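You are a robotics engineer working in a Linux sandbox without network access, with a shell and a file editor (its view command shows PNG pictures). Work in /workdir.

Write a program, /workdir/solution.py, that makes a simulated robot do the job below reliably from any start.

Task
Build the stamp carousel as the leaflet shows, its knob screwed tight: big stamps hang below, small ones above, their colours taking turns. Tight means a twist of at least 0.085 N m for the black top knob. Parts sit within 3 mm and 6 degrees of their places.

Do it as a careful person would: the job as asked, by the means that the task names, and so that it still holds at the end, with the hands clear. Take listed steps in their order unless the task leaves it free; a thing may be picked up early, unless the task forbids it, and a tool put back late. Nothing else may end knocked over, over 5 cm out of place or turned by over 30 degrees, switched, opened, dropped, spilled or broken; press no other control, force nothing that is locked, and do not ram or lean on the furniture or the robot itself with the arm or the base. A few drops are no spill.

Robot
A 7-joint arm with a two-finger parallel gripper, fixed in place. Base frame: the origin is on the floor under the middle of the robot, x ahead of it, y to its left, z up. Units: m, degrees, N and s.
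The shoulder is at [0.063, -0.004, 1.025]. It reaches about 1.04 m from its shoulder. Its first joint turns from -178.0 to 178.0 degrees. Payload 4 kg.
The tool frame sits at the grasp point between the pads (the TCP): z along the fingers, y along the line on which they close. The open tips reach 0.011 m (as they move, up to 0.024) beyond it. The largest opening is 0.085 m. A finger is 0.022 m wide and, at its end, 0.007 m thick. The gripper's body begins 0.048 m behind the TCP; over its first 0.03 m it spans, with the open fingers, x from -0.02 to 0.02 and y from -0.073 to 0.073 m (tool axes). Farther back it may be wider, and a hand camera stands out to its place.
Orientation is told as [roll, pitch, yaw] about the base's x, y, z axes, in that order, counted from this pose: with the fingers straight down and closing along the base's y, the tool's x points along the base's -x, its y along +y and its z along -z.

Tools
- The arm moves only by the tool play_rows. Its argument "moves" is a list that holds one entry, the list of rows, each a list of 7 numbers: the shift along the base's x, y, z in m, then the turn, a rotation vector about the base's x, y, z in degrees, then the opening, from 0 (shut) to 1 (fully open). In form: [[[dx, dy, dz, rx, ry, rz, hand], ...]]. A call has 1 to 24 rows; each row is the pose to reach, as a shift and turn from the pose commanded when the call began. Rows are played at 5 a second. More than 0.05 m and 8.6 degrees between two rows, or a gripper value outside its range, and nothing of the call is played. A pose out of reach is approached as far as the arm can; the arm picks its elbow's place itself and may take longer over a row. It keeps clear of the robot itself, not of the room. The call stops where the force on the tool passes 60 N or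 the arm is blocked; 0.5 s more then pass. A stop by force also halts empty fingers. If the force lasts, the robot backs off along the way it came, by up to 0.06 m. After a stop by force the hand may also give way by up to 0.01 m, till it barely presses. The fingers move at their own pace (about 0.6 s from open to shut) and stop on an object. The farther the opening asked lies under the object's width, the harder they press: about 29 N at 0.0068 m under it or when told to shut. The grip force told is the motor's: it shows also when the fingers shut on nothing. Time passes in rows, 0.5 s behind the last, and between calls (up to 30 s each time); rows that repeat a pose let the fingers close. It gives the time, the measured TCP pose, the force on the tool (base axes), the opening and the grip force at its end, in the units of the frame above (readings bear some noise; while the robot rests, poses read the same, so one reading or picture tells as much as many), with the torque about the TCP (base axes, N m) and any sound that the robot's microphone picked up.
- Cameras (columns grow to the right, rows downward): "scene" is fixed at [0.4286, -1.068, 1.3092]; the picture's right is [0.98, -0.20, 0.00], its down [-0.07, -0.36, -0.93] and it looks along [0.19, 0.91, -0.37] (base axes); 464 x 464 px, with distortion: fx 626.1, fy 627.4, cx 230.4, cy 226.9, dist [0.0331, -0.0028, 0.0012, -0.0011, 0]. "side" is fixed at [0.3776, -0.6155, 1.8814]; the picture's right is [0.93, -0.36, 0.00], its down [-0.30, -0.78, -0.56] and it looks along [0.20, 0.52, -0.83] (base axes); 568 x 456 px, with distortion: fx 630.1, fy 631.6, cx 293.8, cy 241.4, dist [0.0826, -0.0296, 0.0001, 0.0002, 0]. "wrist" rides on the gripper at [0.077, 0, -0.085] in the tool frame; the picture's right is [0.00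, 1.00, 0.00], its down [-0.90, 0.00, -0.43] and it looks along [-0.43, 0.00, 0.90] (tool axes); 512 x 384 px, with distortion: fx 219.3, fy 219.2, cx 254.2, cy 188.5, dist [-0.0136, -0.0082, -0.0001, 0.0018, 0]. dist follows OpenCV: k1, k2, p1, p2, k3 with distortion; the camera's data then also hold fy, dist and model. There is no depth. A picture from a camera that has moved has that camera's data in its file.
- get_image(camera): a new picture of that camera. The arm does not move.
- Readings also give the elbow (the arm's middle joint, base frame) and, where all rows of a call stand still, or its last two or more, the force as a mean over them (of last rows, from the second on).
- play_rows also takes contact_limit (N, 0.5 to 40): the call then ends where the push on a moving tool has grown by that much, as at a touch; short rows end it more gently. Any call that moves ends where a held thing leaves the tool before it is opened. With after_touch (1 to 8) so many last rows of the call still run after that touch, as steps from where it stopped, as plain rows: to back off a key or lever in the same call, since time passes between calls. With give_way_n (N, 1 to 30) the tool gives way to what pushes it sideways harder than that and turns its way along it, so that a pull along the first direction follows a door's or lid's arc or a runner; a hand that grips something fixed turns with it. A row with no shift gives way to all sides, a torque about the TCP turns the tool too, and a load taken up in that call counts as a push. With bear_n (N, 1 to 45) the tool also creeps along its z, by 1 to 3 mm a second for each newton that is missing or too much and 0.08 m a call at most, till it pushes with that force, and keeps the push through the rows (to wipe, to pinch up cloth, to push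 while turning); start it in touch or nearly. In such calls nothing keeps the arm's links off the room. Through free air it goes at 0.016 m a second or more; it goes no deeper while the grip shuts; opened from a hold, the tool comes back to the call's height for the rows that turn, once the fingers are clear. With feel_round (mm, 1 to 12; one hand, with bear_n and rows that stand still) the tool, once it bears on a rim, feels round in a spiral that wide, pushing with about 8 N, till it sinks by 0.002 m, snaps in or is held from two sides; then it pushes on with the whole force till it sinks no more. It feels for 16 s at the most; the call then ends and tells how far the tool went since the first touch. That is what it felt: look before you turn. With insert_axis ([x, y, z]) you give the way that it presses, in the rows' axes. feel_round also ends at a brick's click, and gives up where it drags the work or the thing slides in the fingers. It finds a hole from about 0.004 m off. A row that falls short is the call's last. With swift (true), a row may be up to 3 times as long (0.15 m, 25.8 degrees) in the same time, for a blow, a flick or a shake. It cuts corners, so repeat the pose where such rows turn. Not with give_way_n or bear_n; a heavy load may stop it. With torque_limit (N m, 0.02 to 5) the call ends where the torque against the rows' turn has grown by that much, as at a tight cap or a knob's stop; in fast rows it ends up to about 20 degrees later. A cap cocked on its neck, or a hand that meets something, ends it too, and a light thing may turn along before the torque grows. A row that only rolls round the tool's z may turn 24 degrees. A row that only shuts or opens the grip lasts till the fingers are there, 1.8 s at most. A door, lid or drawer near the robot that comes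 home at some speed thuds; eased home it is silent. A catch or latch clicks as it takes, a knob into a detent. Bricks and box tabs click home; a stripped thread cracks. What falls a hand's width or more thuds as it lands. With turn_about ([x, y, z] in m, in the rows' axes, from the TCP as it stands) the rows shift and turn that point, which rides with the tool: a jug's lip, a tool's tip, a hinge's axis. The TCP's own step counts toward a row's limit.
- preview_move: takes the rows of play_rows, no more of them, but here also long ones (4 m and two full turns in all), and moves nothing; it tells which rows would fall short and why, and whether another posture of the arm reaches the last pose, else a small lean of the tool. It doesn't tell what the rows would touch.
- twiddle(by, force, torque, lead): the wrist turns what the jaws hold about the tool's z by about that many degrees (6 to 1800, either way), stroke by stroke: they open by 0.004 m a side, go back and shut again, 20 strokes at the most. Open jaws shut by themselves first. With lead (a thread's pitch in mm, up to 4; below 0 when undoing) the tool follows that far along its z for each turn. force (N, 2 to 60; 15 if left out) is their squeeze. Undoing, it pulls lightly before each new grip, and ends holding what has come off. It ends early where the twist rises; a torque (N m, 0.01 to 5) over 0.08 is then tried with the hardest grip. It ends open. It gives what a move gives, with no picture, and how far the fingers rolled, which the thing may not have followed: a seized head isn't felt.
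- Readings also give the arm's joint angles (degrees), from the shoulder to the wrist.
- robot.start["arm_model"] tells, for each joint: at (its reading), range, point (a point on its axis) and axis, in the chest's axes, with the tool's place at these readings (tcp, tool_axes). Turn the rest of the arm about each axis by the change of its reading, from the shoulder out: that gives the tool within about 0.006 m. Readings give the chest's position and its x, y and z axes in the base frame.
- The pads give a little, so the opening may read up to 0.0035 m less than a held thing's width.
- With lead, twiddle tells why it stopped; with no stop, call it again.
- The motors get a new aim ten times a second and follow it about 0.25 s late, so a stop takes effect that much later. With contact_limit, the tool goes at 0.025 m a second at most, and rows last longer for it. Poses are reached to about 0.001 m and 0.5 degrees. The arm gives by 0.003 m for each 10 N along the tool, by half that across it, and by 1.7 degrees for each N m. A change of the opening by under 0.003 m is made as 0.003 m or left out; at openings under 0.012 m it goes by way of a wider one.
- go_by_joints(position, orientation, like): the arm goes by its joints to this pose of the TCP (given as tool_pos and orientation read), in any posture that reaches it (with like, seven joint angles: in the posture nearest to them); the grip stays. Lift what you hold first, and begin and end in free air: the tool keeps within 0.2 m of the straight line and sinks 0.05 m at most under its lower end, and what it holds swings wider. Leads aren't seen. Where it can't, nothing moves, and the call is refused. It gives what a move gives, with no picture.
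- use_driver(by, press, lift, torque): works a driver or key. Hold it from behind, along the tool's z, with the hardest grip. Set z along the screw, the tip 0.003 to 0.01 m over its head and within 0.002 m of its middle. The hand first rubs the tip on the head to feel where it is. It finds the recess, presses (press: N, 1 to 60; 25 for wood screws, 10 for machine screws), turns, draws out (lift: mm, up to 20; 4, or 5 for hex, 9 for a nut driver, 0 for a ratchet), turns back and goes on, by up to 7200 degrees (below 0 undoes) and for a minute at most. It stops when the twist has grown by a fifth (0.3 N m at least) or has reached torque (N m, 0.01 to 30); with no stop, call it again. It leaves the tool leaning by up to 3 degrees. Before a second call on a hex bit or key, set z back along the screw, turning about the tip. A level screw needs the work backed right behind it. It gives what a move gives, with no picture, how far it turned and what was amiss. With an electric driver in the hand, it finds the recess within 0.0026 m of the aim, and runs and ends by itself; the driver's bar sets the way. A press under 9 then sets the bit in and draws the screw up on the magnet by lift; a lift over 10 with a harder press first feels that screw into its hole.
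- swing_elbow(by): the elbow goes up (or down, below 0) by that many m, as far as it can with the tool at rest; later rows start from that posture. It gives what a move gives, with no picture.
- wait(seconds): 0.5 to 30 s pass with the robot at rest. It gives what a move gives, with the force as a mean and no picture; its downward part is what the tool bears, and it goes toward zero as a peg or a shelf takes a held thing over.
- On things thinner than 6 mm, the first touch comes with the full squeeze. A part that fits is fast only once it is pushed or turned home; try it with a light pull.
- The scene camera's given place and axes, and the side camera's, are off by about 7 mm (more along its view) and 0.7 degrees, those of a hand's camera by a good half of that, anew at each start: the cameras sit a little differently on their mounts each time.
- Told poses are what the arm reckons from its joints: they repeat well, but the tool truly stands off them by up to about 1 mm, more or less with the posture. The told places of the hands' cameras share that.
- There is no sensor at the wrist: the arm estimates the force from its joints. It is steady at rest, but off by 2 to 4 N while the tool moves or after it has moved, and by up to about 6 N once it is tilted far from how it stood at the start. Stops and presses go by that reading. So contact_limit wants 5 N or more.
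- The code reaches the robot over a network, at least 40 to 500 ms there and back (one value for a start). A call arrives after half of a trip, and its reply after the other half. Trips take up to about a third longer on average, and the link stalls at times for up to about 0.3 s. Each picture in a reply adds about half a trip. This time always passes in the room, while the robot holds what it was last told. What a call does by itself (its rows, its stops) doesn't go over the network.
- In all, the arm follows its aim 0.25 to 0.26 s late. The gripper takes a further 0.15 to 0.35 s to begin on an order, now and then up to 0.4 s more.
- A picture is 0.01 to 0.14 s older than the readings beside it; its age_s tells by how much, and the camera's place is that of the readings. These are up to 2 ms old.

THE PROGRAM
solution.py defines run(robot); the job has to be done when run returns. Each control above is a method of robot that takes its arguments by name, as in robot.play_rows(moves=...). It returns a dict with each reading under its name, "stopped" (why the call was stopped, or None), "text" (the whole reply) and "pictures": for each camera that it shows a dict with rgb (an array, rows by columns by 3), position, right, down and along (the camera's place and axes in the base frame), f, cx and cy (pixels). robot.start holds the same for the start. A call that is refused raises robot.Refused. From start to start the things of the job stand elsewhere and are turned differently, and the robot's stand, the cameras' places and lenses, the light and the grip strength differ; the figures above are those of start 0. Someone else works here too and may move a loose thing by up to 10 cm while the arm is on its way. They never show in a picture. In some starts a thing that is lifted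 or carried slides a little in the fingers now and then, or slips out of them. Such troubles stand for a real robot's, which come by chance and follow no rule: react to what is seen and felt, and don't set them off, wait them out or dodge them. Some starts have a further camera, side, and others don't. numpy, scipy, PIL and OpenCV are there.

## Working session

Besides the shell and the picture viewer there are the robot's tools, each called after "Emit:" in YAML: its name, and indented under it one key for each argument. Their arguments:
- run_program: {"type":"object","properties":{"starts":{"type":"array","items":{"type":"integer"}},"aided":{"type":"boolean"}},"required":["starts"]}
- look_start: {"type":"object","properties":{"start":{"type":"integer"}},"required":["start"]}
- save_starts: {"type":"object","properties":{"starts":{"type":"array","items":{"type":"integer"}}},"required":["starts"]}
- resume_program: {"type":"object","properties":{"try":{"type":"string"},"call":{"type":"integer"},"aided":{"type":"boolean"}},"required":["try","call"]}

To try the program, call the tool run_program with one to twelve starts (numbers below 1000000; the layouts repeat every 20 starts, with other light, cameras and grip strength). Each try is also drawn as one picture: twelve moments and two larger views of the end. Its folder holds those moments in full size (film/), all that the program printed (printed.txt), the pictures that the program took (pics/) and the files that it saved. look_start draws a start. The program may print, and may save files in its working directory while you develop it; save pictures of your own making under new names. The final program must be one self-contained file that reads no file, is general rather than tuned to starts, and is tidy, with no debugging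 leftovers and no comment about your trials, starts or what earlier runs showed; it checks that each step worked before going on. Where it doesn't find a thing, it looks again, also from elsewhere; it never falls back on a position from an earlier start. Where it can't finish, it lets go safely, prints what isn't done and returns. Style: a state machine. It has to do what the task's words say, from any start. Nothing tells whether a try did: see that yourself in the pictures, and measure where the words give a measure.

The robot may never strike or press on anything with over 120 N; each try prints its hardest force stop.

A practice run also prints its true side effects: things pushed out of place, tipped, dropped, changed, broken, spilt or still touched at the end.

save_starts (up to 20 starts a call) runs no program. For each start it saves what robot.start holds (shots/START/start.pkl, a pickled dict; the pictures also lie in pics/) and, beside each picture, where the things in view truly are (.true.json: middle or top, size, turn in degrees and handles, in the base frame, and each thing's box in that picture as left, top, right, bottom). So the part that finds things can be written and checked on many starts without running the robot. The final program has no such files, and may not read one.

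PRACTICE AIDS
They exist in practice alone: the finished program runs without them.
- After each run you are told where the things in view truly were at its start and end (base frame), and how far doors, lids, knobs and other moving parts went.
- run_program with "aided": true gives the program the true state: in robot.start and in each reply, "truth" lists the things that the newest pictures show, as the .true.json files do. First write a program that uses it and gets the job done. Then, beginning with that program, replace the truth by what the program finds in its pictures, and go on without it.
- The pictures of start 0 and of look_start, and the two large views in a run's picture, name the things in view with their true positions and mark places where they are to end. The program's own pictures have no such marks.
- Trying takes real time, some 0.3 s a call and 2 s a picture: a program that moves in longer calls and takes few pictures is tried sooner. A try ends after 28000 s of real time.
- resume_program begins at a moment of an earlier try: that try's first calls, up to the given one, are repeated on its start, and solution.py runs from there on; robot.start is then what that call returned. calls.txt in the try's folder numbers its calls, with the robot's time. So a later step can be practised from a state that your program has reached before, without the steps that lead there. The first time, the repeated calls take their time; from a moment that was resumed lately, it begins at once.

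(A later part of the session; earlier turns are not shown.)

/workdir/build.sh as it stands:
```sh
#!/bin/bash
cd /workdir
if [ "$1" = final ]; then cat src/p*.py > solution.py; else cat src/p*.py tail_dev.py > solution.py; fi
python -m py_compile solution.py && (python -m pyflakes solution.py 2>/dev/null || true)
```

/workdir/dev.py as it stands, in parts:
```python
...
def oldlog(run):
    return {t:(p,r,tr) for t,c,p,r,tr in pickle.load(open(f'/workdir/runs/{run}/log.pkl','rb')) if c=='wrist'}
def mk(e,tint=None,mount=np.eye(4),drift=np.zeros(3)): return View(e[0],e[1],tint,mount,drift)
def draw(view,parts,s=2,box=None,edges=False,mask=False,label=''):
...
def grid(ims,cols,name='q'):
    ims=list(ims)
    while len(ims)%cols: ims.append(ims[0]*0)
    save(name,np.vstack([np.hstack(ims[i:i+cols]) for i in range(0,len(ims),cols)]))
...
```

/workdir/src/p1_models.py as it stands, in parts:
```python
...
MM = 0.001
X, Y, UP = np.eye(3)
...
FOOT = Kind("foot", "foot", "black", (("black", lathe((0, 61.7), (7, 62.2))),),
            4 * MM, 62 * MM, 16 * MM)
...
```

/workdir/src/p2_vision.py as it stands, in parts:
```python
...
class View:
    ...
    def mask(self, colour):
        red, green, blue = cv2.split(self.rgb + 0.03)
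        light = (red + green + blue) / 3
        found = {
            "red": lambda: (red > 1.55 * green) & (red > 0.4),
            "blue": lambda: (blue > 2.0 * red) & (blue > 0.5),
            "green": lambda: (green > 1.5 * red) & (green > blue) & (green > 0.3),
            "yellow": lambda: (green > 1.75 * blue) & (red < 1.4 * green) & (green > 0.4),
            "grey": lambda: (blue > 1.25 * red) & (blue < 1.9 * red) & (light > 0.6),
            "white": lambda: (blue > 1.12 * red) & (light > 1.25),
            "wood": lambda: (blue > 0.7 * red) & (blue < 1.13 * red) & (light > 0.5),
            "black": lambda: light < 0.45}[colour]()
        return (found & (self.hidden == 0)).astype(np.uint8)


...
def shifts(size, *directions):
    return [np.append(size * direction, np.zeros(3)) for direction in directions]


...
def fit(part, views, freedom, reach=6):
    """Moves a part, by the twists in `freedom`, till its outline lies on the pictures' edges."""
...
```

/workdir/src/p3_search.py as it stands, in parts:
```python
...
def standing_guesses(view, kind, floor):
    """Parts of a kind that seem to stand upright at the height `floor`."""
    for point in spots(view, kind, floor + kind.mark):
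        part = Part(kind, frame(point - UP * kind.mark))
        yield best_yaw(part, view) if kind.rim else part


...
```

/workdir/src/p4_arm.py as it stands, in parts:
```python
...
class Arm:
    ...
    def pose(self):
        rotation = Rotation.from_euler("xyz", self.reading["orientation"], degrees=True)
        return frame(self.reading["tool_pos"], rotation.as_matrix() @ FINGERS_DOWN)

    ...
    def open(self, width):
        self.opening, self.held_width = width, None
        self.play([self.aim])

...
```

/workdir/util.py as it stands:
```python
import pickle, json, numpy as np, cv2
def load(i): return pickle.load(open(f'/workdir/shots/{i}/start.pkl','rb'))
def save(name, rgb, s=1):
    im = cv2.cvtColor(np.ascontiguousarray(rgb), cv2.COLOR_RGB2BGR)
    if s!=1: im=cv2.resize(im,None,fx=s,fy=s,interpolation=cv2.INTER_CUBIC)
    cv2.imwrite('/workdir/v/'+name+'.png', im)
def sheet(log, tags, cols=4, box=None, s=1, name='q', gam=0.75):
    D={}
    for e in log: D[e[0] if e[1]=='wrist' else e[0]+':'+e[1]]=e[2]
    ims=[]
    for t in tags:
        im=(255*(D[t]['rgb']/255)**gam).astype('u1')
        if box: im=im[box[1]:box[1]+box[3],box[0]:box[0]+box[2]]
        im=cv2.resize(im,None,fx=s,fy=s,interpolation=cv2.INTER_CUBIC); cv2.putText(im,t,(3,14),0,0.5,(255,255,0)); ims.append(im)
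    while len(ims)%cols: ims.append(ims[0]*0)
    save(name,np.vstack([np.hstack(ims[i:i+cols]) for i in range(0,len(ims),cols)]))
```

```bash
cd /workdir && cat src/p4_arm.py src/p5_job.py
```

```text
# --------------------------------------------------------------------------------- arm
# An "aim" is a pose of the hand: the TCP's x, y and z, its heading and its tilt.

class Slipped(Exception):
    """The held part has left the fingers."""


class Setback(Exception):
    """A step did not go as it should."""


def aim_at(point, grip_point, heading, tilt):
    """The aim that brings `grip_point` of the tool frame to `point`."""
    return np.array([*(point - hand_rotation(heading, tilt) @ grip_point), heading, tilt])


def pose_of(aim):
    return frame(aim[:3], hand_rotation(aim[3], aim[4]))


def aim_of(pose):
    heading = wrap(bearing(pose[:3, 1]) + 90)
    tilt = np.degrees(np.arctan2(pose[:3, 2] @ level(heading), -pose[2, 2]))
    return np.array([*pose[:3, 3], heading, tilt])


def shifted(aim, shift):
    return aim + np.append(shift, (0, 0))


def between(start, end, step):
    """Aims that lead from `start` to `end`."""
    change = end - start
    count = max(np.linalg.norm(change[:3]) / step, np.linalg.norm(change[3:]) / 8, 1)
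    return list(np.linspace(start, end, int(np.ceil(count)) + 1)[1:])


class Arm:
    """Moves the hand, and keeps track of the pose that it was last told."""

    def __init__(self, robot):
        self.robot = robot
        self.opening = robot.start["grip_width"]
        self.held_width = None
        model = robot.start["arm_model"]
        self.shoulder = np.add(robot.start["chest position"], model["point"][1])
        self.wrist_length = np.linalg.norm(np.subtract(model["tcp"], model["point"][5]))
        self.adopt(robot.start)

    @property
    def pose(self):
        rotation = Rotation.from_euler("xyz", self.reading["orientation"], degrees=True)
        return frame(self.reading["tool_pos"], rotation.as_matrix() @ FINGERS_DOWN)

    @property
    def width(self):
        return self.reading["grip_width"]

    def adopt(self, reading):
        """Takes the measured pose as the commanded one."""
        self.reading = reading
        self.commanded = self.pose
        self.aim = aim_of(self.commanded)

    def reaches(self, aim):
        """Whether the arm can hold that pose, and rise from it."""
        wrist = carry(pose_of(aim), -UP * self.wrist_length) - self.shoulder
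        return np.linalg.norm(wrist) < 0.728 and np.hypot(
            np.hypot(*wrist[:2]), max(wrist[2], 0)) > 0.25

    def play(self, aims, **limits):
        """One call's rows. Tells whether they all ran."""
        rows = []
        for aim in aims:
            pose = pose_of(aim)
            rotation = Rotation.from_matrix(pose[:3, :3] @ self.commanded[:3, :3].T)
            rows.append([*(pose[:3, 3] - self.commanded[:3, 3]).tolist(),
                         *rotation.as_rotvec(degrees=True).tolist(),
                         float(min(self.opening / FULL_OPENING, 1))])
        self.reading = self.robot.play_rows(moves=[rows], **limits)
        self.aim, self.commanded = aims[-1], pose
        strayed = np.linalg.norm(self.pose[:3, 3] - self.aim[:3]) > 5 * MM
        stopped = self.reading["stopped"]
        if stopped or strayed or "bear_n" in limits:
            self.adopt(self.reading)
        if self.held_width and (self.width < 0.6 * self.held_width or "left the tool" in str(stopped)):
            self.held_width = None
            raise Slipped()
        if (stopped or strayed) and not limits:
            raise Setback(f"the arm stopped short: {stopped}")
        return not (stopped or strayed)

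    def move(self, *aims, step=40 * MM, **limits):
        """Goes through the aims on straight lines. Tells whether it got there untouched."""
        rows, last = [], self.aim
        for aim in aims:
            rows += between(last, aim, step)
            last = aim
        return all(self.play(rows[i:i + 20], **limits) for i in range(0, len(rows), 20))

    def feel(self, *aims, force=7, step=5 * MM):
        """Moves slowly, and stops at a touch."""
        return self.move(*aims, step=step, contact_limit=force)

    def settle(self, aim):
        """Goes to an aim, and makes up for what the arm falls short by."""
        self.move(aim, aim, step=15 * MM)
        for _ in range(2):
            miss = self.pose[:3, 3] - aim[:3]
            if np.linalg.norm(miss) < 0.45 * MM:
                return
            self.commanded = frame(0.8 * miss) @ self.commanded
            self.play([aim])

    def swing(self, aim):
        """Goes to an aim by the joints, with the elbow up and the wrist untwisted."""
        angles = Rotation.from_matrix(hand_rotation(*aim[3:]) @ FINGERS_DOWN).as_euler("xyz", degrees=True)
        self.reading = self.robot.go_by_joints(position=aim[:3].tolist(), orientation=angles.tolist(),
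                                               like=[0, 10, 0, 100, 0, 50, 0])
        self.aim, self.commanded = aim, pose_of(aim)

    def open(self, width):
        self.opening, self.held_width = width, None
        self.play([self.aim])

    def grip(self, width):
        """Shuts the fingers. Tells whether they hold something that wide."""
        self.opening = 0.0
        self.play([self.aim] * 2)
        if abs(self.width - width) < 2.5 * MM:
            self.held_width = width
        return self.held_width is not None


# --------------------------------------------------------------------------------- job

@dataclass(frozen=True)
class Step:
    """A step of the leaflet, and how its part is held."""
    name: str
    kinds: tuple            # stamps: the two colours that take turns
    seat: float             # height of the part's underside over the board, when in place
    tilt: float             # the lower a part goes, the more the hand leans to pass the rod
    grip_point: tuple       # where the part is between the pads, in mm in the tool frame


STEPS = (Step("the lower sleeve", (SLEEVE,), 16 * MM, 52, (0, 0, 12)),
         Step("the lower washer", (WASHER,), 72 * MM, 52, (-3, 0, 16)),
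         Step("the big wheel", (BIG_WHEEL,), 75 * MM, 30, (0, 0, 16)),
         Step("the big stamps", (RED, BLUE), 37 * MM, 20, (-3, 0, 18)),
         Step("the upper sleeve", (SLEEVE,), 99 * MM, 38, (0, 0, 12)),
         Step("the upper washer", (WASHER,), 155 * MM, 20, (-3, 0, 18)),
         Step("the small wheel", (SMALL_WHEEL,), 158 * MM, 30, (0, 0, 16)),
         Step("the small stamps", (GREEN, YELLOW), 128 * MM, 20, (-3, 0, 18)),
         Step("the knob", (KNOB,), 183.5 * MM, 0, (0, 0, 16)))

# Where the hand looks for the foot, as aims.
LOOKOUTS = ((0.55, 0.02, 1.05, 0, 25), (0.5, 0.25, 1.1, 0, 30), (0.5, -0.25, 1.1, 0, 30),
            (0.65, 0.0, 1.15, 0, 35))
# Aims from the foot: those that calibrate the camera, and those that show the loose parts.
CALIBRATION_ROUND = ((-0.13, 0, 0.19, 0, 25), (-0.10, 0.17, 0.14, -60, 40),
                     (-0.13, 0.07, 0.14, -45, 0), (-0.12, 0, 0.13, 0, 55),
                     (-0.13, -0.07, 0.14, 45, 0), (-0.10, -0.17, 0.14, 60, 40))
SURVEY_ROUND = ((-0.14, -0.15, 0.22, 0, 25), (-0.17, 0, 0.28, 0, 25), (-0.14, 0.17, 0.22, 0, 25))

# A stamp goes into the fork at ENTRY, and turns the wheel on to PARKED, which brings up the
# next fork. Between these bearings the hand is clear of the rod.
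ENTRY, PARKED = 150, 210
CARRY_HEIGHT = 70 * MM      # over the board: clear of the tallest loose part
TIGHT = 0.17                # N m, twice what is asked, as the readings are rough


class State(Enum):
    START = auto()
    SURVEY = auto()
    CHOOSE = auto()
    GRASP = auto()
    THREAD = auto()
    HANG = auto()
    REGRIP = auto()
    SEAT = auto()
    SCREW = auto()
    TIGHTEN = auto()
    CHECK = auto()
    RECOVER = auto()
    FINISH = auto()
    GIVE_UP = auto()
    DONE = auto()


class Builder:
    """The state machine. Each state is a method that returns the next state."""

    def __init__(self, robot):
        self.robot, self.arm = robot, Arm(robot)
        self.tint, self.mount, self.drift = None, np.eye(4), np.zeros(3)
        self.board = None           # height of the board's top
        self.rod = None             # where the rod's axis meets the board
        self.board_yaw = 0.0
        self.loose = []             # parts that lie about
        self.wheel = None           # the top wheel on the rod
        self.forks = []             # the stamp in each of its forks, or None
        self.fork = 0               # the fork that is being worked on
        self.target = None          # the part that is to be taken
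        self.held = None            # the part in the hand, posed in the tool frame
        self.done = 0               # steps that are finished
        self.setbacks = 0           # since the last part went into its place

    def run(self):
        state = State.START
        while state is not State.DONE:
            try:
                state = getattr(self, state.name.lower())()
            except (Slipped, Setback, self.robot.Refused) as trouble:
                state = self.after(trouble, state)

    def after(self, trouble, state):
        """The state that follows a trouble."""
        if isinstance(trouble, Slipped):
            self.held, trouble = None, "the part slipped out of the fingers"
        print(f"{self.step.name}: {trouble}")
        self.setbacks += 1
        if state is State.GIVE_UP:
            return State.DONE
        return State.RECOVER if self.setbacks <= 8 and self.rod is not None else State.GIVE_UP

    @property
    def step(self):
        return STEPS[min(self.done, len(STEPS) - 1)]

    @property
    def kind(self):
        """The kind of part that is due."""
        return self.step.kinds[self.fork % len(self.step.kinds)]

    def still_due(self):
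        """How many parts of each kind are not yet in place."""
        due = {}
        for step in STEPS[self.done:]:
            for kind in step.kinds:
                due[kind] = due.get(kind, 0) + (3 if kind.family == "stamp" else 1)
        for stamp in self.forks:
            if stamp in due:
                due[stamp] -= 1
        return {kind: count for kind, count in due.items() if count}

    # ---- seeing

    def look(self):
        picture = self.robot.get_image(camera="wrist")["pictures"]["wrist"]
        return View(picture, self.arm.reading, self.tint, self.mount, self.drift)

    def look_round(self, aims):
        views = []
        for aim in aims:
            self.travel(self.free_above(shifted(np.array(aim, float), self.rod)), FULL_OPENING)
            views.append(self.look())
        return views

    def loose_parts(self, views, kind):
        floors = [self.board, self.board + PEG] if kind is WASHER else [self.board]
        return [part for part in search(views, kind, floors)
                if apart(part.position, self.rod) > FOOT.radius]

    def take_stock(self, views):
        self.loose = [part for kind, count in self.still_due().items()
                      for part in self.loose_parts(views, kind)[:count]]

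    def notice_newcomers(self, view, place):
        """Adds the parts that have been put near a place since the last survey."""
        for kind in self.still_due():
            self.loose += [part for part in self.loose_parts([view], kind)
                           if apart(part.position, place) < 0.1 + kind.radius and part.support > 0.7
                           and all(apart(part.position, known.position) > 12 * MM
                                   for known in self.loose)]

    def track_carousel(self, view):
        """Measures the rod's place and the top wheel's pose anew, if they are in view."""
        if self.wheel is None:
            seen = fit(Part(FOOT, frame(self.rod)), [view], ON_TABLE)
        else:
            view = view.without(np.max([view.mask(kind.colour) for kind in (RED, BLUE, GREEN, YELLOW)], axis=0))
            upright = Part(self.wheel.kind, frame(self.wheel.position, turn(UP, self.wheel.yaw)))
            freedom = shifts(2 * MM, X, Y) + shifts(0.5 * MM, UP) + turns(2, X, Y) + SPINNING
            seen = fit(best_yaw(upright, view), [view], freedom)
        if seen.in_view < 45:
            return False
        if seen.support < 0.45:
            raise Setback("the carousel is not where it was")
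        self.rod = np.append(seen.point(12 * MM)[:2], self.board)
        self.wheel = self.wheel and seen
        return True

    def look_at_work(self):
        """Measures how the part sits in the hand, and where the carousel stands."""
        view, kind = self.look(), self.held.kind
        across = view.tool[:3, 1]
        freedom = shifts(1.5 * MM, np.cross(across, UP), UP) + shifts(0.3 * MM, across)
        if kind.rim:
            freedom += turns(4, across) + turns(1, np.cross(across, UP)) + turns(3, UP)
        part = Part(SHADED_WASHER if kind is WASHER else kind, view.tool @ self.held.pose)
        seen = fit(part, [view], freedom)
        if seen.support > 0.35:
            self.held = Part(kind, np.linalg.inv(view.tool) @ seen.pose)
        return self.track_carousel(view.behind(seen))

    # ---- keeping clear

    def obstacles(self, but=None):
        x, y = self.rod[:2]
        columns = [(x, y, FOOT.radius, self.board + FOOT.height),
                   (x, y, SLEEVE.radius, self.board + ROD_TOP)]
        for step in STEPS[:self.done]:
            if step.kinds[0].rim or step.kinds[0] is KNOB:
                columns.append((x, y, step.kinds[0].radius, self.board + step.seat + step.kinds[0].height))
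        return columns + [column for part in self.loose if part is not but for column in part.columns()]

    def bulk(self, opening=None):
        """Points of the hand and of what it holds, in the tool frame."""
        widths = {round(width / MM) for width in (self.arm.width, opening) if width is not None}
        return np.concatenate([hand_points(width) for width in widths]
                              + ([self.held.bulk()] if self.held else []))

    def is_free(self, aim, points, obstacles):
        points = carry(pose_of(aim), points)
        return points[:, 2].min() > self.board + CARRY_HEIGHT and clearance(points, obstacles) > 9 * MM

    def free_above(self, aim, opening=FULL_OPENING):
        """The lowest aim in free air, at or over the given one."""
        points, obstacles = self.bulk(opening), self.obstacles()
        while not self.is_free(aim, points, obstacles):
            aim = shifted(aim, 5 * MM * UP)
        return aim

    def travel(self, aim, opening=None):
        """Goes up, across and down to an aim, no higher than it takes to clear everything."""
        points, obstacles = self.bulk(opening), self.obstacles()
        start, end = self.arm.aim.copy(), aim.copy()
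        start[2] = end[2] = max(start[2], end[2])
        while not all(self.is_free(on_way, points, obstacles)
                      for on_way in [start] + between(start, end, 15 * MM)):
            start[2] = end[2] = start[2] + 10 * MM
        if start[2] > self.arm.aim[2] + MM:
            self.arm.move(start)
        if opening is not None:
            self.arm.opening = opening
        self.arm.move(end, end, aim, aim)

    def back_off(self, distance):
        aim = shifted(self.arm.aim, -distance * self.arm.pose[:3, 2])
        self.arm.move(aim, aim, step=15 * MM)

    # ---- holding

    def plan_grasp(self, part):
        """The best aim for taking an upright part, its merit, and the opening for it."""
        kind, tilt, grip_point = part.kind, self.step.tilt, np.array(self.step.grip_point) * MM
        opening = kind.grip_width + 15 * MM
        points, obstacles = hand_points(round(opening / MM)), self.obstacles(but=part)
        widest = 165 if kind is KNOB else 90
        options = []
        for heading in range(-widest, widest + 1, 15):
            aim = aim_at(part.point(kind.grip_height), grip_point, heading, tilt)
            if self.arm.reaches(aim):
                room = clearance(carry(pose_of(aim), points), obstacles)
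                options.append((min(room, 9 * MM) - abs(heading) * 0.015 * MM, aim))
        merit, aim = max(options, key=lambda option: option[0], default=(-1, None))
        return merit, aim, opening

    def take(self, part, aim):
        """Lowers the open hand over a part and grips it."""
        if not self.arm.feel(aim) and self.arm.aim[2] > aim[2] + 1.5 * MM:
            raise Setback("the hand met something on its way down")
        self.arm.settle(aim)
        if not self.arm.grip(part.kind.grip_width):
            self.arm.open(part.kind.grip_width + 15 * MM)
            raise Setback("the fingers missed the part")
        pose = np.linalg.inv(self.arm.pose) @ part.pose
        pose[1, 3] -= carry(pose, UP * part.kind.grip_height)[1]    # the pads centre it
        self.held = Part(part.kind, pose)

    def let_go(self):
        width, self.held = self.held.kind.grip_width, None
        self.arm.open(width + 11 * MM)

    def holding_at(self, point, heading=0.0, height=0.0):
        """The aim that holds the part upright, with that height of its axis at `point`."""
        axis = self.held.axis
        return aim_at(point, self.held.point(height), heading, np.degrees(np.arctan2(axis[0], -axis[2])))

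    def held_height(self):
        """Height of the held part's underside over the board."""
        return carry(self.arm.pose, self.held.position)[2] - self.board

    # ---- states

    def start(self):
        self.arm.opening = FULL_OPENING
        self.arm.move(shifted(self.arm.aim, UP * max(1.08 - self.arm.aim[2], 0)))
        for lookout in LOOKOUTS:
            self.arm.swing(np.array(lookout, float))
            view = self.look()
            foot = find_foot(view)
            if foot:
                break
        else:
            raise Setback("the foot is nowhere to be seen")
        self.tint, self.rod, self.board = view.tint, foot.position, foot.position[2]
        views = [view] + self.look_round(CALIBRATION_ROUND)
        self.mount, self.drift, self.board = calibrate(views, [foot], self.board)
        self.take_stock(views)
        marks = [foot] + [part for part in self.loose if part.kind.family in ("wheel", "washer")]
        self.mount, self.drift, self.board = calibrate(views, marks, self.board, self.mount)
        self.rod = np.append(foot.position[:2], self.board)
        self.take_stock(views)
        wheels = [wrap(part.yaw - ENTRY, 60) for part in self.loose if part.kind.rim]
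        self.board_yaw = float(np.clip(min(wheels, key=abs, default=0), -5, 5))
        return State.CHOOSE

    def survey(self):
        self.take_stock(self.look_round(SURVEY_ROUND))
        return State.CHOOSE

    def choose(self):
        if self.done == len(STEPS):
            return State.FINISH
        if self.step.kinds[0].family == "stamp":
            self.fork = round((ENTRY + 15 - self.wheel.yaw) / 60) % 6
            if self.forks[self.fork]:
                return State.REGRIP
        parts = [part for part in self.loose if part.kind is self.kind]
        if not parts:
            raise Setback(f"no {self.kind.name} is to be seen")
        self.target = max(parts, key=lambda part: self.plan_grasp(part)[0] + 2 * MM * part.support
                          - 0.005 * apart(part.position, self.rod))
        return State.GRASP

    def grasp(self):
        part = self.target
        _, aim, opening = self.plan_grasp(part)
        if aim is None:
            raise Setback(f"the {part.kind.name} is out of reach")
        self.travel(self.free_above(shifted(aim, 30 * MM * (UP - level(aim[3]))), opening), opening)
        view = self.look()
        seen = fit(part, [view], table_freedom(part.kind))
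        if seen.support < SURE or apart(seen.position, part.position) > 8 * MM:
            raise Setback(f"the {part.kind.name} is not where it was")
        part.pose = seen.pose
        self.notice_newcomers(view, part.position)
        merit, aim, opening = self.plan_grasp(part)
        if merit < -1 * MM:
            raise Setback(f"there is no room to take the {part.kind.name}")
        self.loose.remove(part)
        self.travel(shifted(aim, UP * max(20 * MM, part.kind.height - part.kind.grip_height + 14 * MM)))
        self.take(part, aim)
        self.arm.move(shifted(aim, 20 * MM * UP), step=10 * MM)
        return {"stamp": State.HANG, "knob": State.SCREW}.get(part.kind.family, State.THREAD)

    def bring_over_rod(self, heading):
        """Carries the part to just over the rod's tip."""
        if self.held.kind.rim:      # over the rod, a wheel hides the carousel
            self.travel(self.free_above(self.arm.aim, None))
            self.look_at_work()
        self.travel(self.holding_at(self.rod - 30 * MM * X + UP * (ROD_TOP + 12 * MM), heading))
        self.look_at_work()
        self.arm.settle(self.holding_at(self.rod + UP * (ROD_TOP + 4 * MM), heading))

    def thread(self):
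        kind, seat, heading = self.held.kind, self.step.seat, 0.0
        if kind.rim:
            yaw = bearing((pose_of(self.arm.aim) @ self.held.pose)[:3, 0]) - self.arm.aim[3]
            heading = wrap(ENTRY + self.board_yaw - yaw, 60)
        self.bring_over_rod(heading)
        top = self.arm.aim
        down_to = lambda height: shifted(top, UP * (height - ROD_TOP - 4 * MM))
        if not self.arm.feel(down_to(ROD_TOP - 16 * MM), step=4 * MM):
            raise Setback("the part did not go over the rod's tip")
        for _ in range(4):
            self.arm.feel(down_to(seat - 3 * MM), step=10 * MM)
            if self.held_height() < seat + 2 * MM:
                break
        self.let_go()
        self.back_off(55 * MM)
        return State.CHECK

    def fork_point(self, radius, lift):
        """A point on the middle line of the fork that is being worked on."""
        return carry(self.wheel.pose, radius * level(60 * self.fork) + UP * PLATE) + UP * lift

    def hang(self):
        kind, wheel = self.held.kind, self.wheel.kind
        outside, neck = wheel.radius + kind.radius + 5 * MM, kind.sink - 11 * MM
        self.travel(self.holding_at(self.fork_point(outside, 0), height=neck))
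        if not self.look_at_work():
            raise Setback("the wheel is not in view")
        self.arm.settle(self.holding_at(self.fork_point(wheel.radius + 7 * MM, 0), height=neck))
        if not self.arm.feel(self.holding_at(self.fork_point(wheel.seat, 0), height=neck), force=6):
            raise Setback("the stamp did not go into its fork")
        return State.SEAT

    def seat(self):
        """Turns the wheel on by the stamp in its fork, then lets the stamp down."""
        kind, wheel = self.held.kind, self.wheel
        now = (wheel.yaw + 60 * self.fork) % 360
        place = lambda angle: (np.append(wheel.position[:2], wheel.position[2] + PLATE)
                               + wheel.kind.seat * level(angle))
        end = PARKED + self.board_yaw
        angles = np.linspace(now, end + 1, int(abs(end - now) / 5) + 2)[1:]
        self.arm.move(*[self.holding_at(place(angle), height=kind.sink - 10 * MM) for angle in angles])
        self.wheel = Part(wheel.kind, frame(wheel.position, turn(UP, wheel.yaw + end - now)))
        self.arm.settle(self.holding_at(place(end), height=kind.sink - 3.5 * MM))
        self.let_go()
        self.back_off(30 * MM)
        return State.CHECK

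    def regrip(self):
        raise Setback("a stamp hangs in the way")

    def screw(self):
        self.bring_over_rod(0.0)
        self.arm.feel(shifted(self.arm.aim, -16 * MM * UP), force=5, step=2 * MM)
        self.held, self.arm.held_width = None, None
        for _ in range(6):
            reading = self.robot.twiddle(by=900, force=15, torque=0.12, lead=1.0)
            self.arm.adopt(reading)
            self.arm.opening = self.arm.width
            self.arm.settle(np.array([*self.rod[:2], self.arm.aim[2], self.arm.aim[3], 0]))
            if reading["stopped"]:
                return State.TIGHTEN
        raise Setback("the knob does not come tight")

    def tighten(self):
        """Turns the knob on by small steps till the wrist feels it tight."""
        aim = self.arm.aim.copy()
        aim[3] = 10
        self.arm.move(aim)
        if not self.arm.grip(KNOB.grip_width):
            raise Setback("the knob is not on the rod")
        twists = []
        while len(twists) < 3 or np.mean(twists[-3:]) < TIGHT:
            if len(twists) > 25:
                raise Setback("the knob does not come tight")
            self.arm.move(self.arm.aim - (0, 0, 0, 1, 0))
            twists.append(self.arm.reading["torque"][2])
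        self.arm.open(KNOB.grip_width + 14 * MM)
        self.back_off(45 * MM)
        return State.CHECK

    def check(self):
        """Looks whether the part has come to its place."""
        kind, view = self.kind, self.look()
        place = Part(kind, frame(self.rod + UP * self.step.seat))
        if kind.rim:
            self.wheel = Part(kind, place.pose @ frame(np.zeros(3), turn(UP, ENTRY)))
            self.forks, self.fork = [None] * 6, 0
        self.track_carousel(view)
        if kind.family == "stamp":
            place = Part(kind, frame(self.fork_point(self.wheel.kind.seat, -kind.sink)))
            seen = fit(place, [view], shifts(3 * MM, X, Y) + shifts(1 * MM, UP))
            if seen.support < 0.4:
                raise Setback("the stamp is not in its fork")
            self.forks[self.fork] = kind
        elif kind.family in ("washer", "knob"):
            seen = fit(place, [view], shifts(1 * MM, X, Y, UP))
        self.setbacks = 0
        if kind.family != "stamp" or all(self.forks):
            self.done += 1
        return State.CHOOSE

    def recover(self):
        if self.held:
            return State.GIVE_UP
        self.arm.open(max(self.arm.width, 30 * MM))
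        return State.SURVEY

    def finish(self):
        self.look_round(SURVEY_ROUND[1:2])
        print("The carousel is built.")
        return State.DONE

    def give_up(self):
        print("Not done:", ", ".join(step.name for step in STEPS[self.done:]))
        return State.DONE


def run(robot):
    Builder(robot).run()
```

```bash
cd /workdir; echo ------; cat dev.py; echo -----; cat t.py; echo ------; cat tail_dev.py src/tail_dev.py 2>/dev/null
```

```text
------
import pickle, glob, numpy as np, cv2, time
from util import save
np.set_printoptions(precision=2,suppress=True,linewidth=200)
exec(''.join(open(f).read() for f in sorted(glob.glob('/workdir/src/p*.py'))))
def oldlog(run):
    return {t:(p,r,tr) for t,c,p,r,tr in pickle.load(open(f'/workdir/runs/{run}/log.pkl','rb')) if c=='wrist'}
def mk(e,tint=None,mount=np.eye(4),drift=np.zeros(3)): return View(e[0],e[1],tint,mount,drift)
def draw(view,parts,s=2,box=None,edges=False,mask=False,label=''):
    im=(np.clip(view.rgb*np.array([.58,.52,.44]),0,1)**0.8*255).astype('u1')
    if box is not None and len(box)==1:
        c=view.project(parts[0].point(parts[0].kind.mark)); h=box[0]; box=(int(np.clip(c[0]-h,0,512-2*h)),int(np.clip(c[1]-h,0,384-2*h)),2*h,2*h)
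    x0,y0,w,h=box or (0,0,512,384)
    im=cv2.resize(im[y0:y0+h,x0:x0+w],None,fx=s,fy=s,interpolation=cv2.INTER_CUBIC)
    T=lambda u:tuple(np.clip((u-(x0,y0)+.5)*s-.5,-1e4,1e4).round().astype(int).tolist())
    if mask:
        for c in cv2.findContours(view.hidden,cv2.RETR_LIST,cv2.CHAIN_APPROX_NONE)[0]:
            for u in c[:,0]: cv2.circle(im,T(u),0,(0,255,255))
    for p in parts:
        for col,P,U,N in outlines(view,p):
            for u in U: cv2.circle(im,T(u),0 if s<3 else 1,(255,0,255) if col!='red' else (0,255,255),-1)
    if label: cv2.putText(im,label,(3,14),0,0.45,(255,255,0))
    return im
def grid(ims,cols,name='q'):
    ims=list(ims)
    while len(ims)%cols: ims.append(ims[0]*0)
    save(name,np.vstack([np.hstack(ims[i:i+cols]) for i in range(0,len(ims),cols)]))
KN={'carousel foot':FOOT,'steel sleeve':SLEEVE,'white washer':WASHER,'big stamp wheel':BIG_WHEEL,'small stamp wheel':SMALL_WHEEL,'big red stamp':RED,'big blue stamp':BLUE,'small green stamp':GREEN,'small yellow stamp':YELLOW}
def true_parts(tr):
    return [Part(KN[t['name']],frame([*t['centre'][:2],.744+(PEG if 'washer' in t['name'] else 0)],turn(UP,t['yaw']))) for t in tr if t['name'] in KN]
m=np.load('/workdir/m0.npy'); M0=frame(m[:3],Rotation.from_rotvec(m[3:]).as_matrix())
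-----
from dev import *
for s in (0,2,6,7,10,11,12,14):
    L=oldlog(f'011_start{s}'); T=true_parts(L['home'][2]); v0=mk(L['home']); views=[v0]+[mk(L[t],v0.tint) for t in 'abcdef']
    t0=time.time(); b=Builder.__new__(Builder); b.done=0; b.forks=[]
    foot=find_foot(v0); b.rod=foot.position; b0=b.rod[2]
    mount,drift,b.board=calibrate(views,[foot],b0); b1=b.board
    b.take_stock(views); n=len(b.loose)
    marks = [foot] + [part for part in b.loose if part.kind.family in ("wheel", "washer")]
    mount,drift,b.board=calibrate(views,marks,b.board,mount); b.take_stock(views)
    print(s,np.array([b0,b1,b.board])*1000,n,len(b.loose),round(time.time()-t0,1),' '.join('%s:%s'%(k.name[:7],'/'.join('%.2f'%p.support for p in b.loose_parts(views,k))) for k in b.still_due()))
------


# ---- development only
import pickle as _pk, traceback as _tb
_TR, _CALLS = [], []
def _say(*a): _TR.append(' '.join(str(x) for x in a))
class _Spy:
    def __init__(s, robot):
        s._r = robot; s.start = robot.start; s.Refused = robot.Refused; s.n = 0; s.npic = 0
        _CALLS.append(('start', {}, s._strip(robot.start)))
    def _strip(s, r):
        r = dict(r); r['pictures'] = {c: {k: v for k, v in p.items() if k != 'rgb'} for c, p in (r.get('pictures') or {}).items()}
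        return r
    def __getattr__(s, name):
        f = getattr(s._r, name)
        def call(**kw):
            s.n += 1
            try: r = f(**kw)
            except s.Refused as e:
                _CALLS.append((name, kw, str(e))); _say('   REFUSED', s.n, name, e); raise
            _CALLS.append((name, kw, s._strip(r)))
            if name == 'get_image': s.npic += 1; _say('   pic', s.npic, 'call', s.n)
            elif r.get('stopped') or name != 'play_rows' or len(kw) > 1 or 'sound' in r['text'] or 'hear' in r['text']:
                _say('   call', s.n, name, {k: v for k, v in kw.items() if k not in ('moves', 'like', 'orientation', 'position')}, r['tool_pos'], 'F', r['force'], 'w', r['grip_width'], (r.get('stopped') or '')[:60], {k: v for k, v in r.items() if 'sound' in k or 'hear' in k or 'roll' in k or 'fe' in k})
            return r
        return call
_fit = fit
def fit(part, views, freedom, reach=6):
    import sys
    out = _fit(part, views, freedom, reach); who = sys._getframe(1).f_code.co_name
    if who not in ('search', 'find_foot', '<listcomp>', '<genexpr>'):
        _say('     fit', who, part.kind.name, 'at', out.position.round(4), 'd', ((out.point(part.kind.grip_height) - part.point(part.kind.grip_height)) * 1000).round(1), 'lean', np.degrees(out.axis[:2]).round(1), ('yaw %.1f' % out.yaw) if part.kind.rim else '', 'sup %.2f/%d' % (out.support, out.in_view))
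    return out
def _wrap(name):
    f = getattr(Builder, name)
    def g(self, *a):
        _say('%s t=%s step=%d fork=%d' % (name.upper(), self.arm.reading['time_s'], self.done, self.fork), *a)
        r = f(self, *a)
        if name in ('start', 'survey'): _say('   board %.4f' % self.board, 'rod', self.rod.round(4), 'yaw %.1f' % self.board_yaw, '; '.join('%s %s %.2f' % (p.kind.name.replace(' stamp', ''), (p.position * 1000).round().astype(int).tolist(), p.support) for p in self.loose))
        return r
    setattr(Builder, name, g)
for _s in State:
    if _s is not State.DONE: _wrap(_s.name.lower())
_wrap('after')
_settle = Arm.settle
def _st(self, aim):
    n = self.robot.n; _settle(self, aim); _say('     settle', aim.round(4).tolist(), 'err', ((self.pose[:3, 3] - aim[:3]) * 1000).round(1), 'calls', self.robot.n - n, 'F', self.reading['force'])
Arm.settle = _st
def run(robot):
    try: Builder(_Spy(robot)).run()
    except Exception:
        _say(_tb.format_exc()); raise
    finally:
        open('trace.txt', 'w').write('\n'.join(_TR) + '\n'); _pk.dump(_CALLS, open('calls.pkl', 'wb'))
```

```bash
cd /workdir && cat > t2.py <<'E'
from dev import *
for s in (0,2,6,7,10,11,12,14):
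    L=oldlog(f'011_start{s}'); v0=mk(L['home'])
    camera=v0.pose[2,3]; out=[]
    for floor in camera-np.geomspace(0.22,0.6,9):
        for g in standing_guesses(v0,FOOT,floor):
            f=fit(g,[v0],shifts(30*MM,X,Y,UP),8)
            out.append('%.3f->%s %.2f/%d'%(floor,(f.position*1000).round(),f.support,f.in_view))
    print(s,v0.told_tool,out)
E
python t2.py
```

```text
0 [0.55 0.02 1.05] ['0.748->[724.  26. 749.] 0.98/106', '0.748->[421. -67. 703.] 0.13/95', '0.693->[781.   5. 606.] 0.26/78', '0.693->[398. -99. 630.] 0.18/72', '0.631->[789.   2. 583.] 0.31/75', '0.631->[ 363. -122.  471.] 0.20/61', '0.560->[790.  -1. 568.] 0.27/73']
2 [0.55 0.02 1.05] ['0.796->[473. -57. 821.] 0.24/92', '0.748->[746.  26. 719.] 0.08/98', '0.693->[754.  35. 656.] 0.28/83', '0.630->[786.  30. 581.] 0.28/75', '0.560->[802.  20. 516.] 0.30/67']
6 [0.55 0.02 1.05] ['0.748->[466. -52. 791.] 0.22/101', '0.693->[ 383. -107.  615.] 0.21/71', '0.693->[710.  29. 746.] 0.98/104', '0.630->[ 366. -145.  547.] 0.25/56', '0.630->[775.   9. 580.] 0.32/75', '0.559->[775.   5. 566.] 0.29/73']
7 [0.55 0.02 1.05] ['0.748->[417. -75. 719.] 0.25/85', '0.693->[393. -99. 618.] 0.16/77', '0.693->[726.  19. 741.] 0.51/96', '0.631->[ 367. -130.  505.] 0.20/65', '0.631->[788.  -8. 573.] 0.30/74', '0.560->[806. -17. 515.] 0.28/67']
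10 [0.55 0.02 1.05] ['0.796->[478. -63. 845.] 0.23/83', '0.748->[421. -81. 738.] 0.23/82', '0.748->[719.  20. 735.] 0.98/102', '0.693->[415. -91. 712.] 0.17/76', '0.693->[719.  20. 735.] 0.98/102', '0.630->[ 379. -138.  560.] 0.25/59', '0.630->[785.  -2. 570.] 0.32/74', '0.559->[784.  -6. 558.] 0.32/71']
11 [0.55 0.02 1.05] ['0.748->[468. -45. 782.] 0.21/107', '0.693->[397. -96. 624.] 0.25/79', '0.693->[717.  52. 743.] 0.98/104', '0.630->[759.  47. 645.] 0.25/81', '0.560->[789.  39. 554.] 0.31/71']
12 [0.55 0.02 1.05] ['0.796->[428. -72. 745.] 0.14/86', '0.748->[417. -87. 718.] 0.21/76', '0.693->[400. -95. 647.] 0.23/74', '0.693->[725.  42. 746.] 0.98/105', '0.630->[797.  31. 588.] 0.32/76', '0.560->[800.  26. 569.] 0.30/73']
14 [0.55 0.02 1.05] ['0.747->[465. -50. 788.] 0.22/102', '0.692->[ 390. -100.  627.] 0.22/78', '0.692->[716.  60. 740.] 0.34/89', '0.630->[777.  58. 602.] 0.27/78', '0.559->[805.  54. 526.] 0.30/69']
```

```bash
cd /workdir && cat > t2.py <<'E'
from dev import *
ims=[]
for s in (0,2,7,14):
    L=oldlog(f'011_start{s}'); v0=mk(L['home'])
    im=draw(v0,[],s=1); m=v0.mask('black')
    im2=im.copy(); im2[m>0]=(255,0,255)
    ims+= [im,im2]
grid(ims,4)
E
python t2.py
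```

```text
(no output)
```

View /workdir/v/q.png

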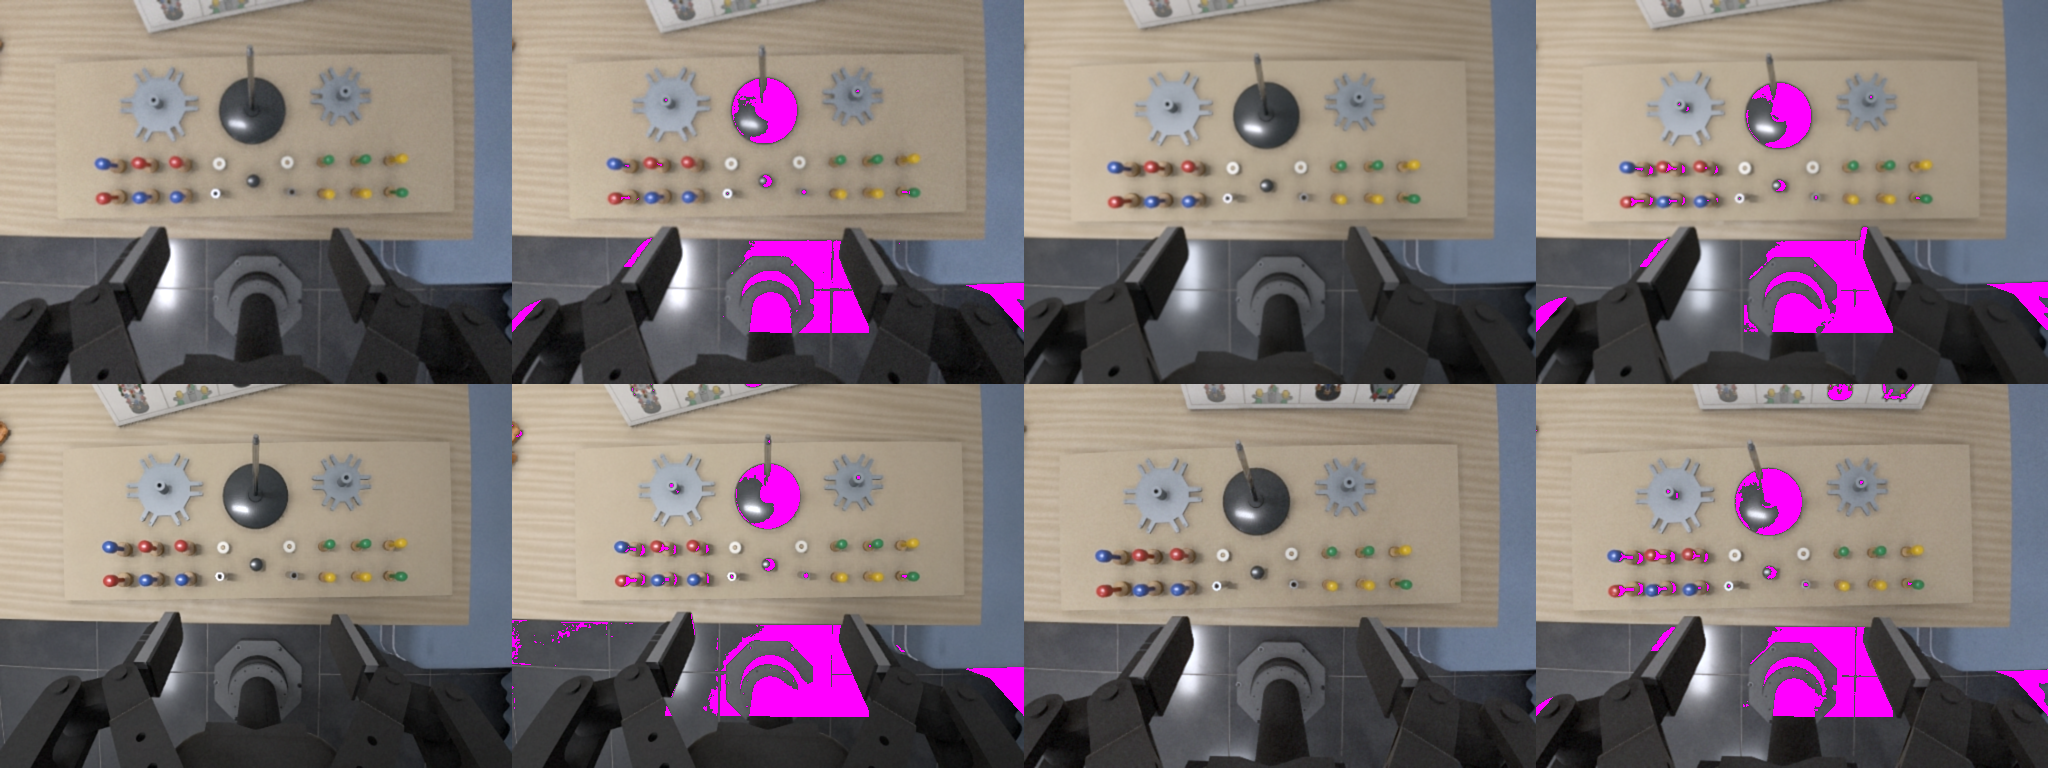

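```bash
cd /workdir && python - <<'E'
import re
p='src/p2_vision.py'; s=open(p).read()
s=s.replace('''"black": lambda: light < 0.45}''','''"black": lambda: (light < 0.45) | (light < 0.8) & (blue > 1.13 * red)}''')
open(p,'w').write(s)
E
python t.py
```

```text
0 [748.75 744.44 744.47] 19 19 8.9 sleeve:1.00/0.98 washer:1.00/1.00 big whe:0.95 big red:0.95/0.92/0.89 big blu:0.96/0.94/0.92 small w:0.94 small g:1.00/0.99/0.98 small y:0.97/0.97/0.95 knob:0.99
2 [747.72 744.12 744.27] 19 19 7.7 sleeve:0.95/0.94 washer:1.00/1.00 big whe:0.95 big red:0.95/0.91/0.86 big blu:0.95/0.90/0.86 small w:0.92 small g:0.99/0.97/0.85 small y:1.00/0.98/0.98 knob:0.99
6 [746.6  743.3  743.01] 19 19 9.3 sleeve:0.98/0.94/0.71 washer:1.00/0.99 big whe:0.95 big red:0.97/0.93/0.89 big blu:0.95/0.95/0.94 small w:0.91 small g:1.00/0.99/0.99 small y:0.98/0.97/0.97 knob:0.97
7 [740.39 744.57 744.26] 19 19 9.5 sleeve:0.97/0.95/0.75 washer:1.00/1.00 big whe:0.97 big red:0.99/0.98/0.91 big blu:0.99/0.97/0.97 small w:0.91 small g:1.00/0.99/0.95 small y:0.98/0.98/0.97 knob:0.98/0.56
10 [734.82 744.21 744.71] 19 19 7.6 sleeve:0.98/0.97/0.75/0.67 washer:1.00/1.00 big whe:0.96 big red:0.99/0.95/0.92 big blu:0.98/0.97/0.96 small w:0.93 small g:1.00/0.98/0.95 small y:0.98/0.97/0.96 knob:0.98
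11 [743.57 744.02 744.26] 19 19 8.2 sleeve:0.96/0.96/0.61/0.56 washer:1.00/0.99 big whe:0.96 big red:0.97/0.94/0.92 big blu:0.99/0.99/0.97 small w:0.94 small g:0.99/0.99/0.98 small y:0.99/0.99/0.94 knob:0.97
12 [746.43 743.87 743.97] 19 19 7.7 sleeve:0.91/0.91 washer:1.00/0.99 big whe:0.96 big red:0.97/0.90/0.88 big blu:0.97/0.96/0.94 small w:0.92 small g:0.97/0.96/0.93 small y:0.92/0.92/0.91 knob:0.95
14 [752.55 744.4  744.13] 19 19 8.3 sleeve:1.00/0.91 washer:1.00/1.00 big whe:0.97 big red:0.96/0.95/0.90 big blu:1.00/0.96/0.91 small w:0.91 small g:1.00/0.99/0.97 small y:0.97/0.96/0.92 knob:0.96/0.59
```

```bash
cd /workdir && ./build.sh && echo ok
```

```text
ok
```

Emit:
run_program:
  starts: [0]

```text
start 0: the program ran to its end; ended at 826 s after 456 calls; force stops 0; side effects: none; picture: runs/012_start0/film.png
truly, at the start (base frame, m): carousel foot middle [0.722, 0.023, 0.841], turned -89.0 degrees; steel sleeve middle [0.57, 0.081, 0.772], turned -89.0 degrees; white washer middle [0.623, 0.082, 0.754], turned -89.0 degrees; big stamp wheel middle [0.734, 0.198, 0.756], turned -89.0 degrees; big red stamp middle [0.622, 0.148, 0.773], turned -89.0 degrees; big blue stamp middle [0.564, 0.147, 0.773], turned -89.0 degrees; big red stamp middle [0.62, 0.21, 0.773], turned -89.0 degrees; big blue stamp middle [0.562, 0.209, 0.773], turned -89.0 degrees; big red stamp middle [0.56, 0.271, 0.773], turned -89.0 degrees; big blue stamp middle [0.618, 0.272, 0.773], turned -89.0 degrees; steel sleeve middle [0.573, -0.043, 0.772], turned -89.0 degrees; white washer middle [0.626, -0.041, 0.754], turned -89.0 degrees; small stamp wheel middle [0.751, -0.141, 0.756], turned -89.0 degrees; small green stamp middle [0.628, -0.107, 0.768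], turned -89.0 degrees; small yellow stamp middle [0.57, -0.109, 0.768], turned -89.0 degrees; small green stamp middle [0.63, -0.169, 0.768], turned -89.0 degrees
truly, at the end (base frame, m): carousel foot middle [0.722, 0.023, 0.841], turned -89.0 degrees; steel sleeve middle [0.722, 0.023, 0.871], turned -85.0 degrees; white washer middle [0.722, 0.023, 0.9], turned -128.0 degrees; big stamp wheel middle [0.722, 0.023, 0.831], turned -88.0 degrees; big red stamp middle [0.672, 0.05, 0.81], turned -151.0 degrees; big blue stamp middle [0.721, 0.08, 0.81], turned 150.0 degrees; big red stamp middle [0.77, 0.052, 0.81], turned 90.0 degrees; big blue stamp middle [0.772, -0.005, 0.81], turned 32.0 degrees; big red stamp middle [0.725, -0.035, 0.81], turned -29.0 degrees; big blue stamp middle [0.673, -0.008, 0.81], turned -88.0 degrees; steel sleeve middle [0.722, 0.023, 0.788], turned -89.0 degrees; white washer middle [0.722, 0.023, 0.817], turned 62.0 degrees; small stamp wheel middle [0.722, 0.023, 0.914], turned -89.0 degrees; small green stamp middle [0.756, 0.045, 0.896], turned 122.0 degrees; small yellow stamp middle [0.721, 0.063, 0.896], turned 151.0 degrees; small green stamp middle [0.686, 0.043, 0.896], turned -150.0 degrees
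the knob: the knob is not where it was
The carousel is built.
```

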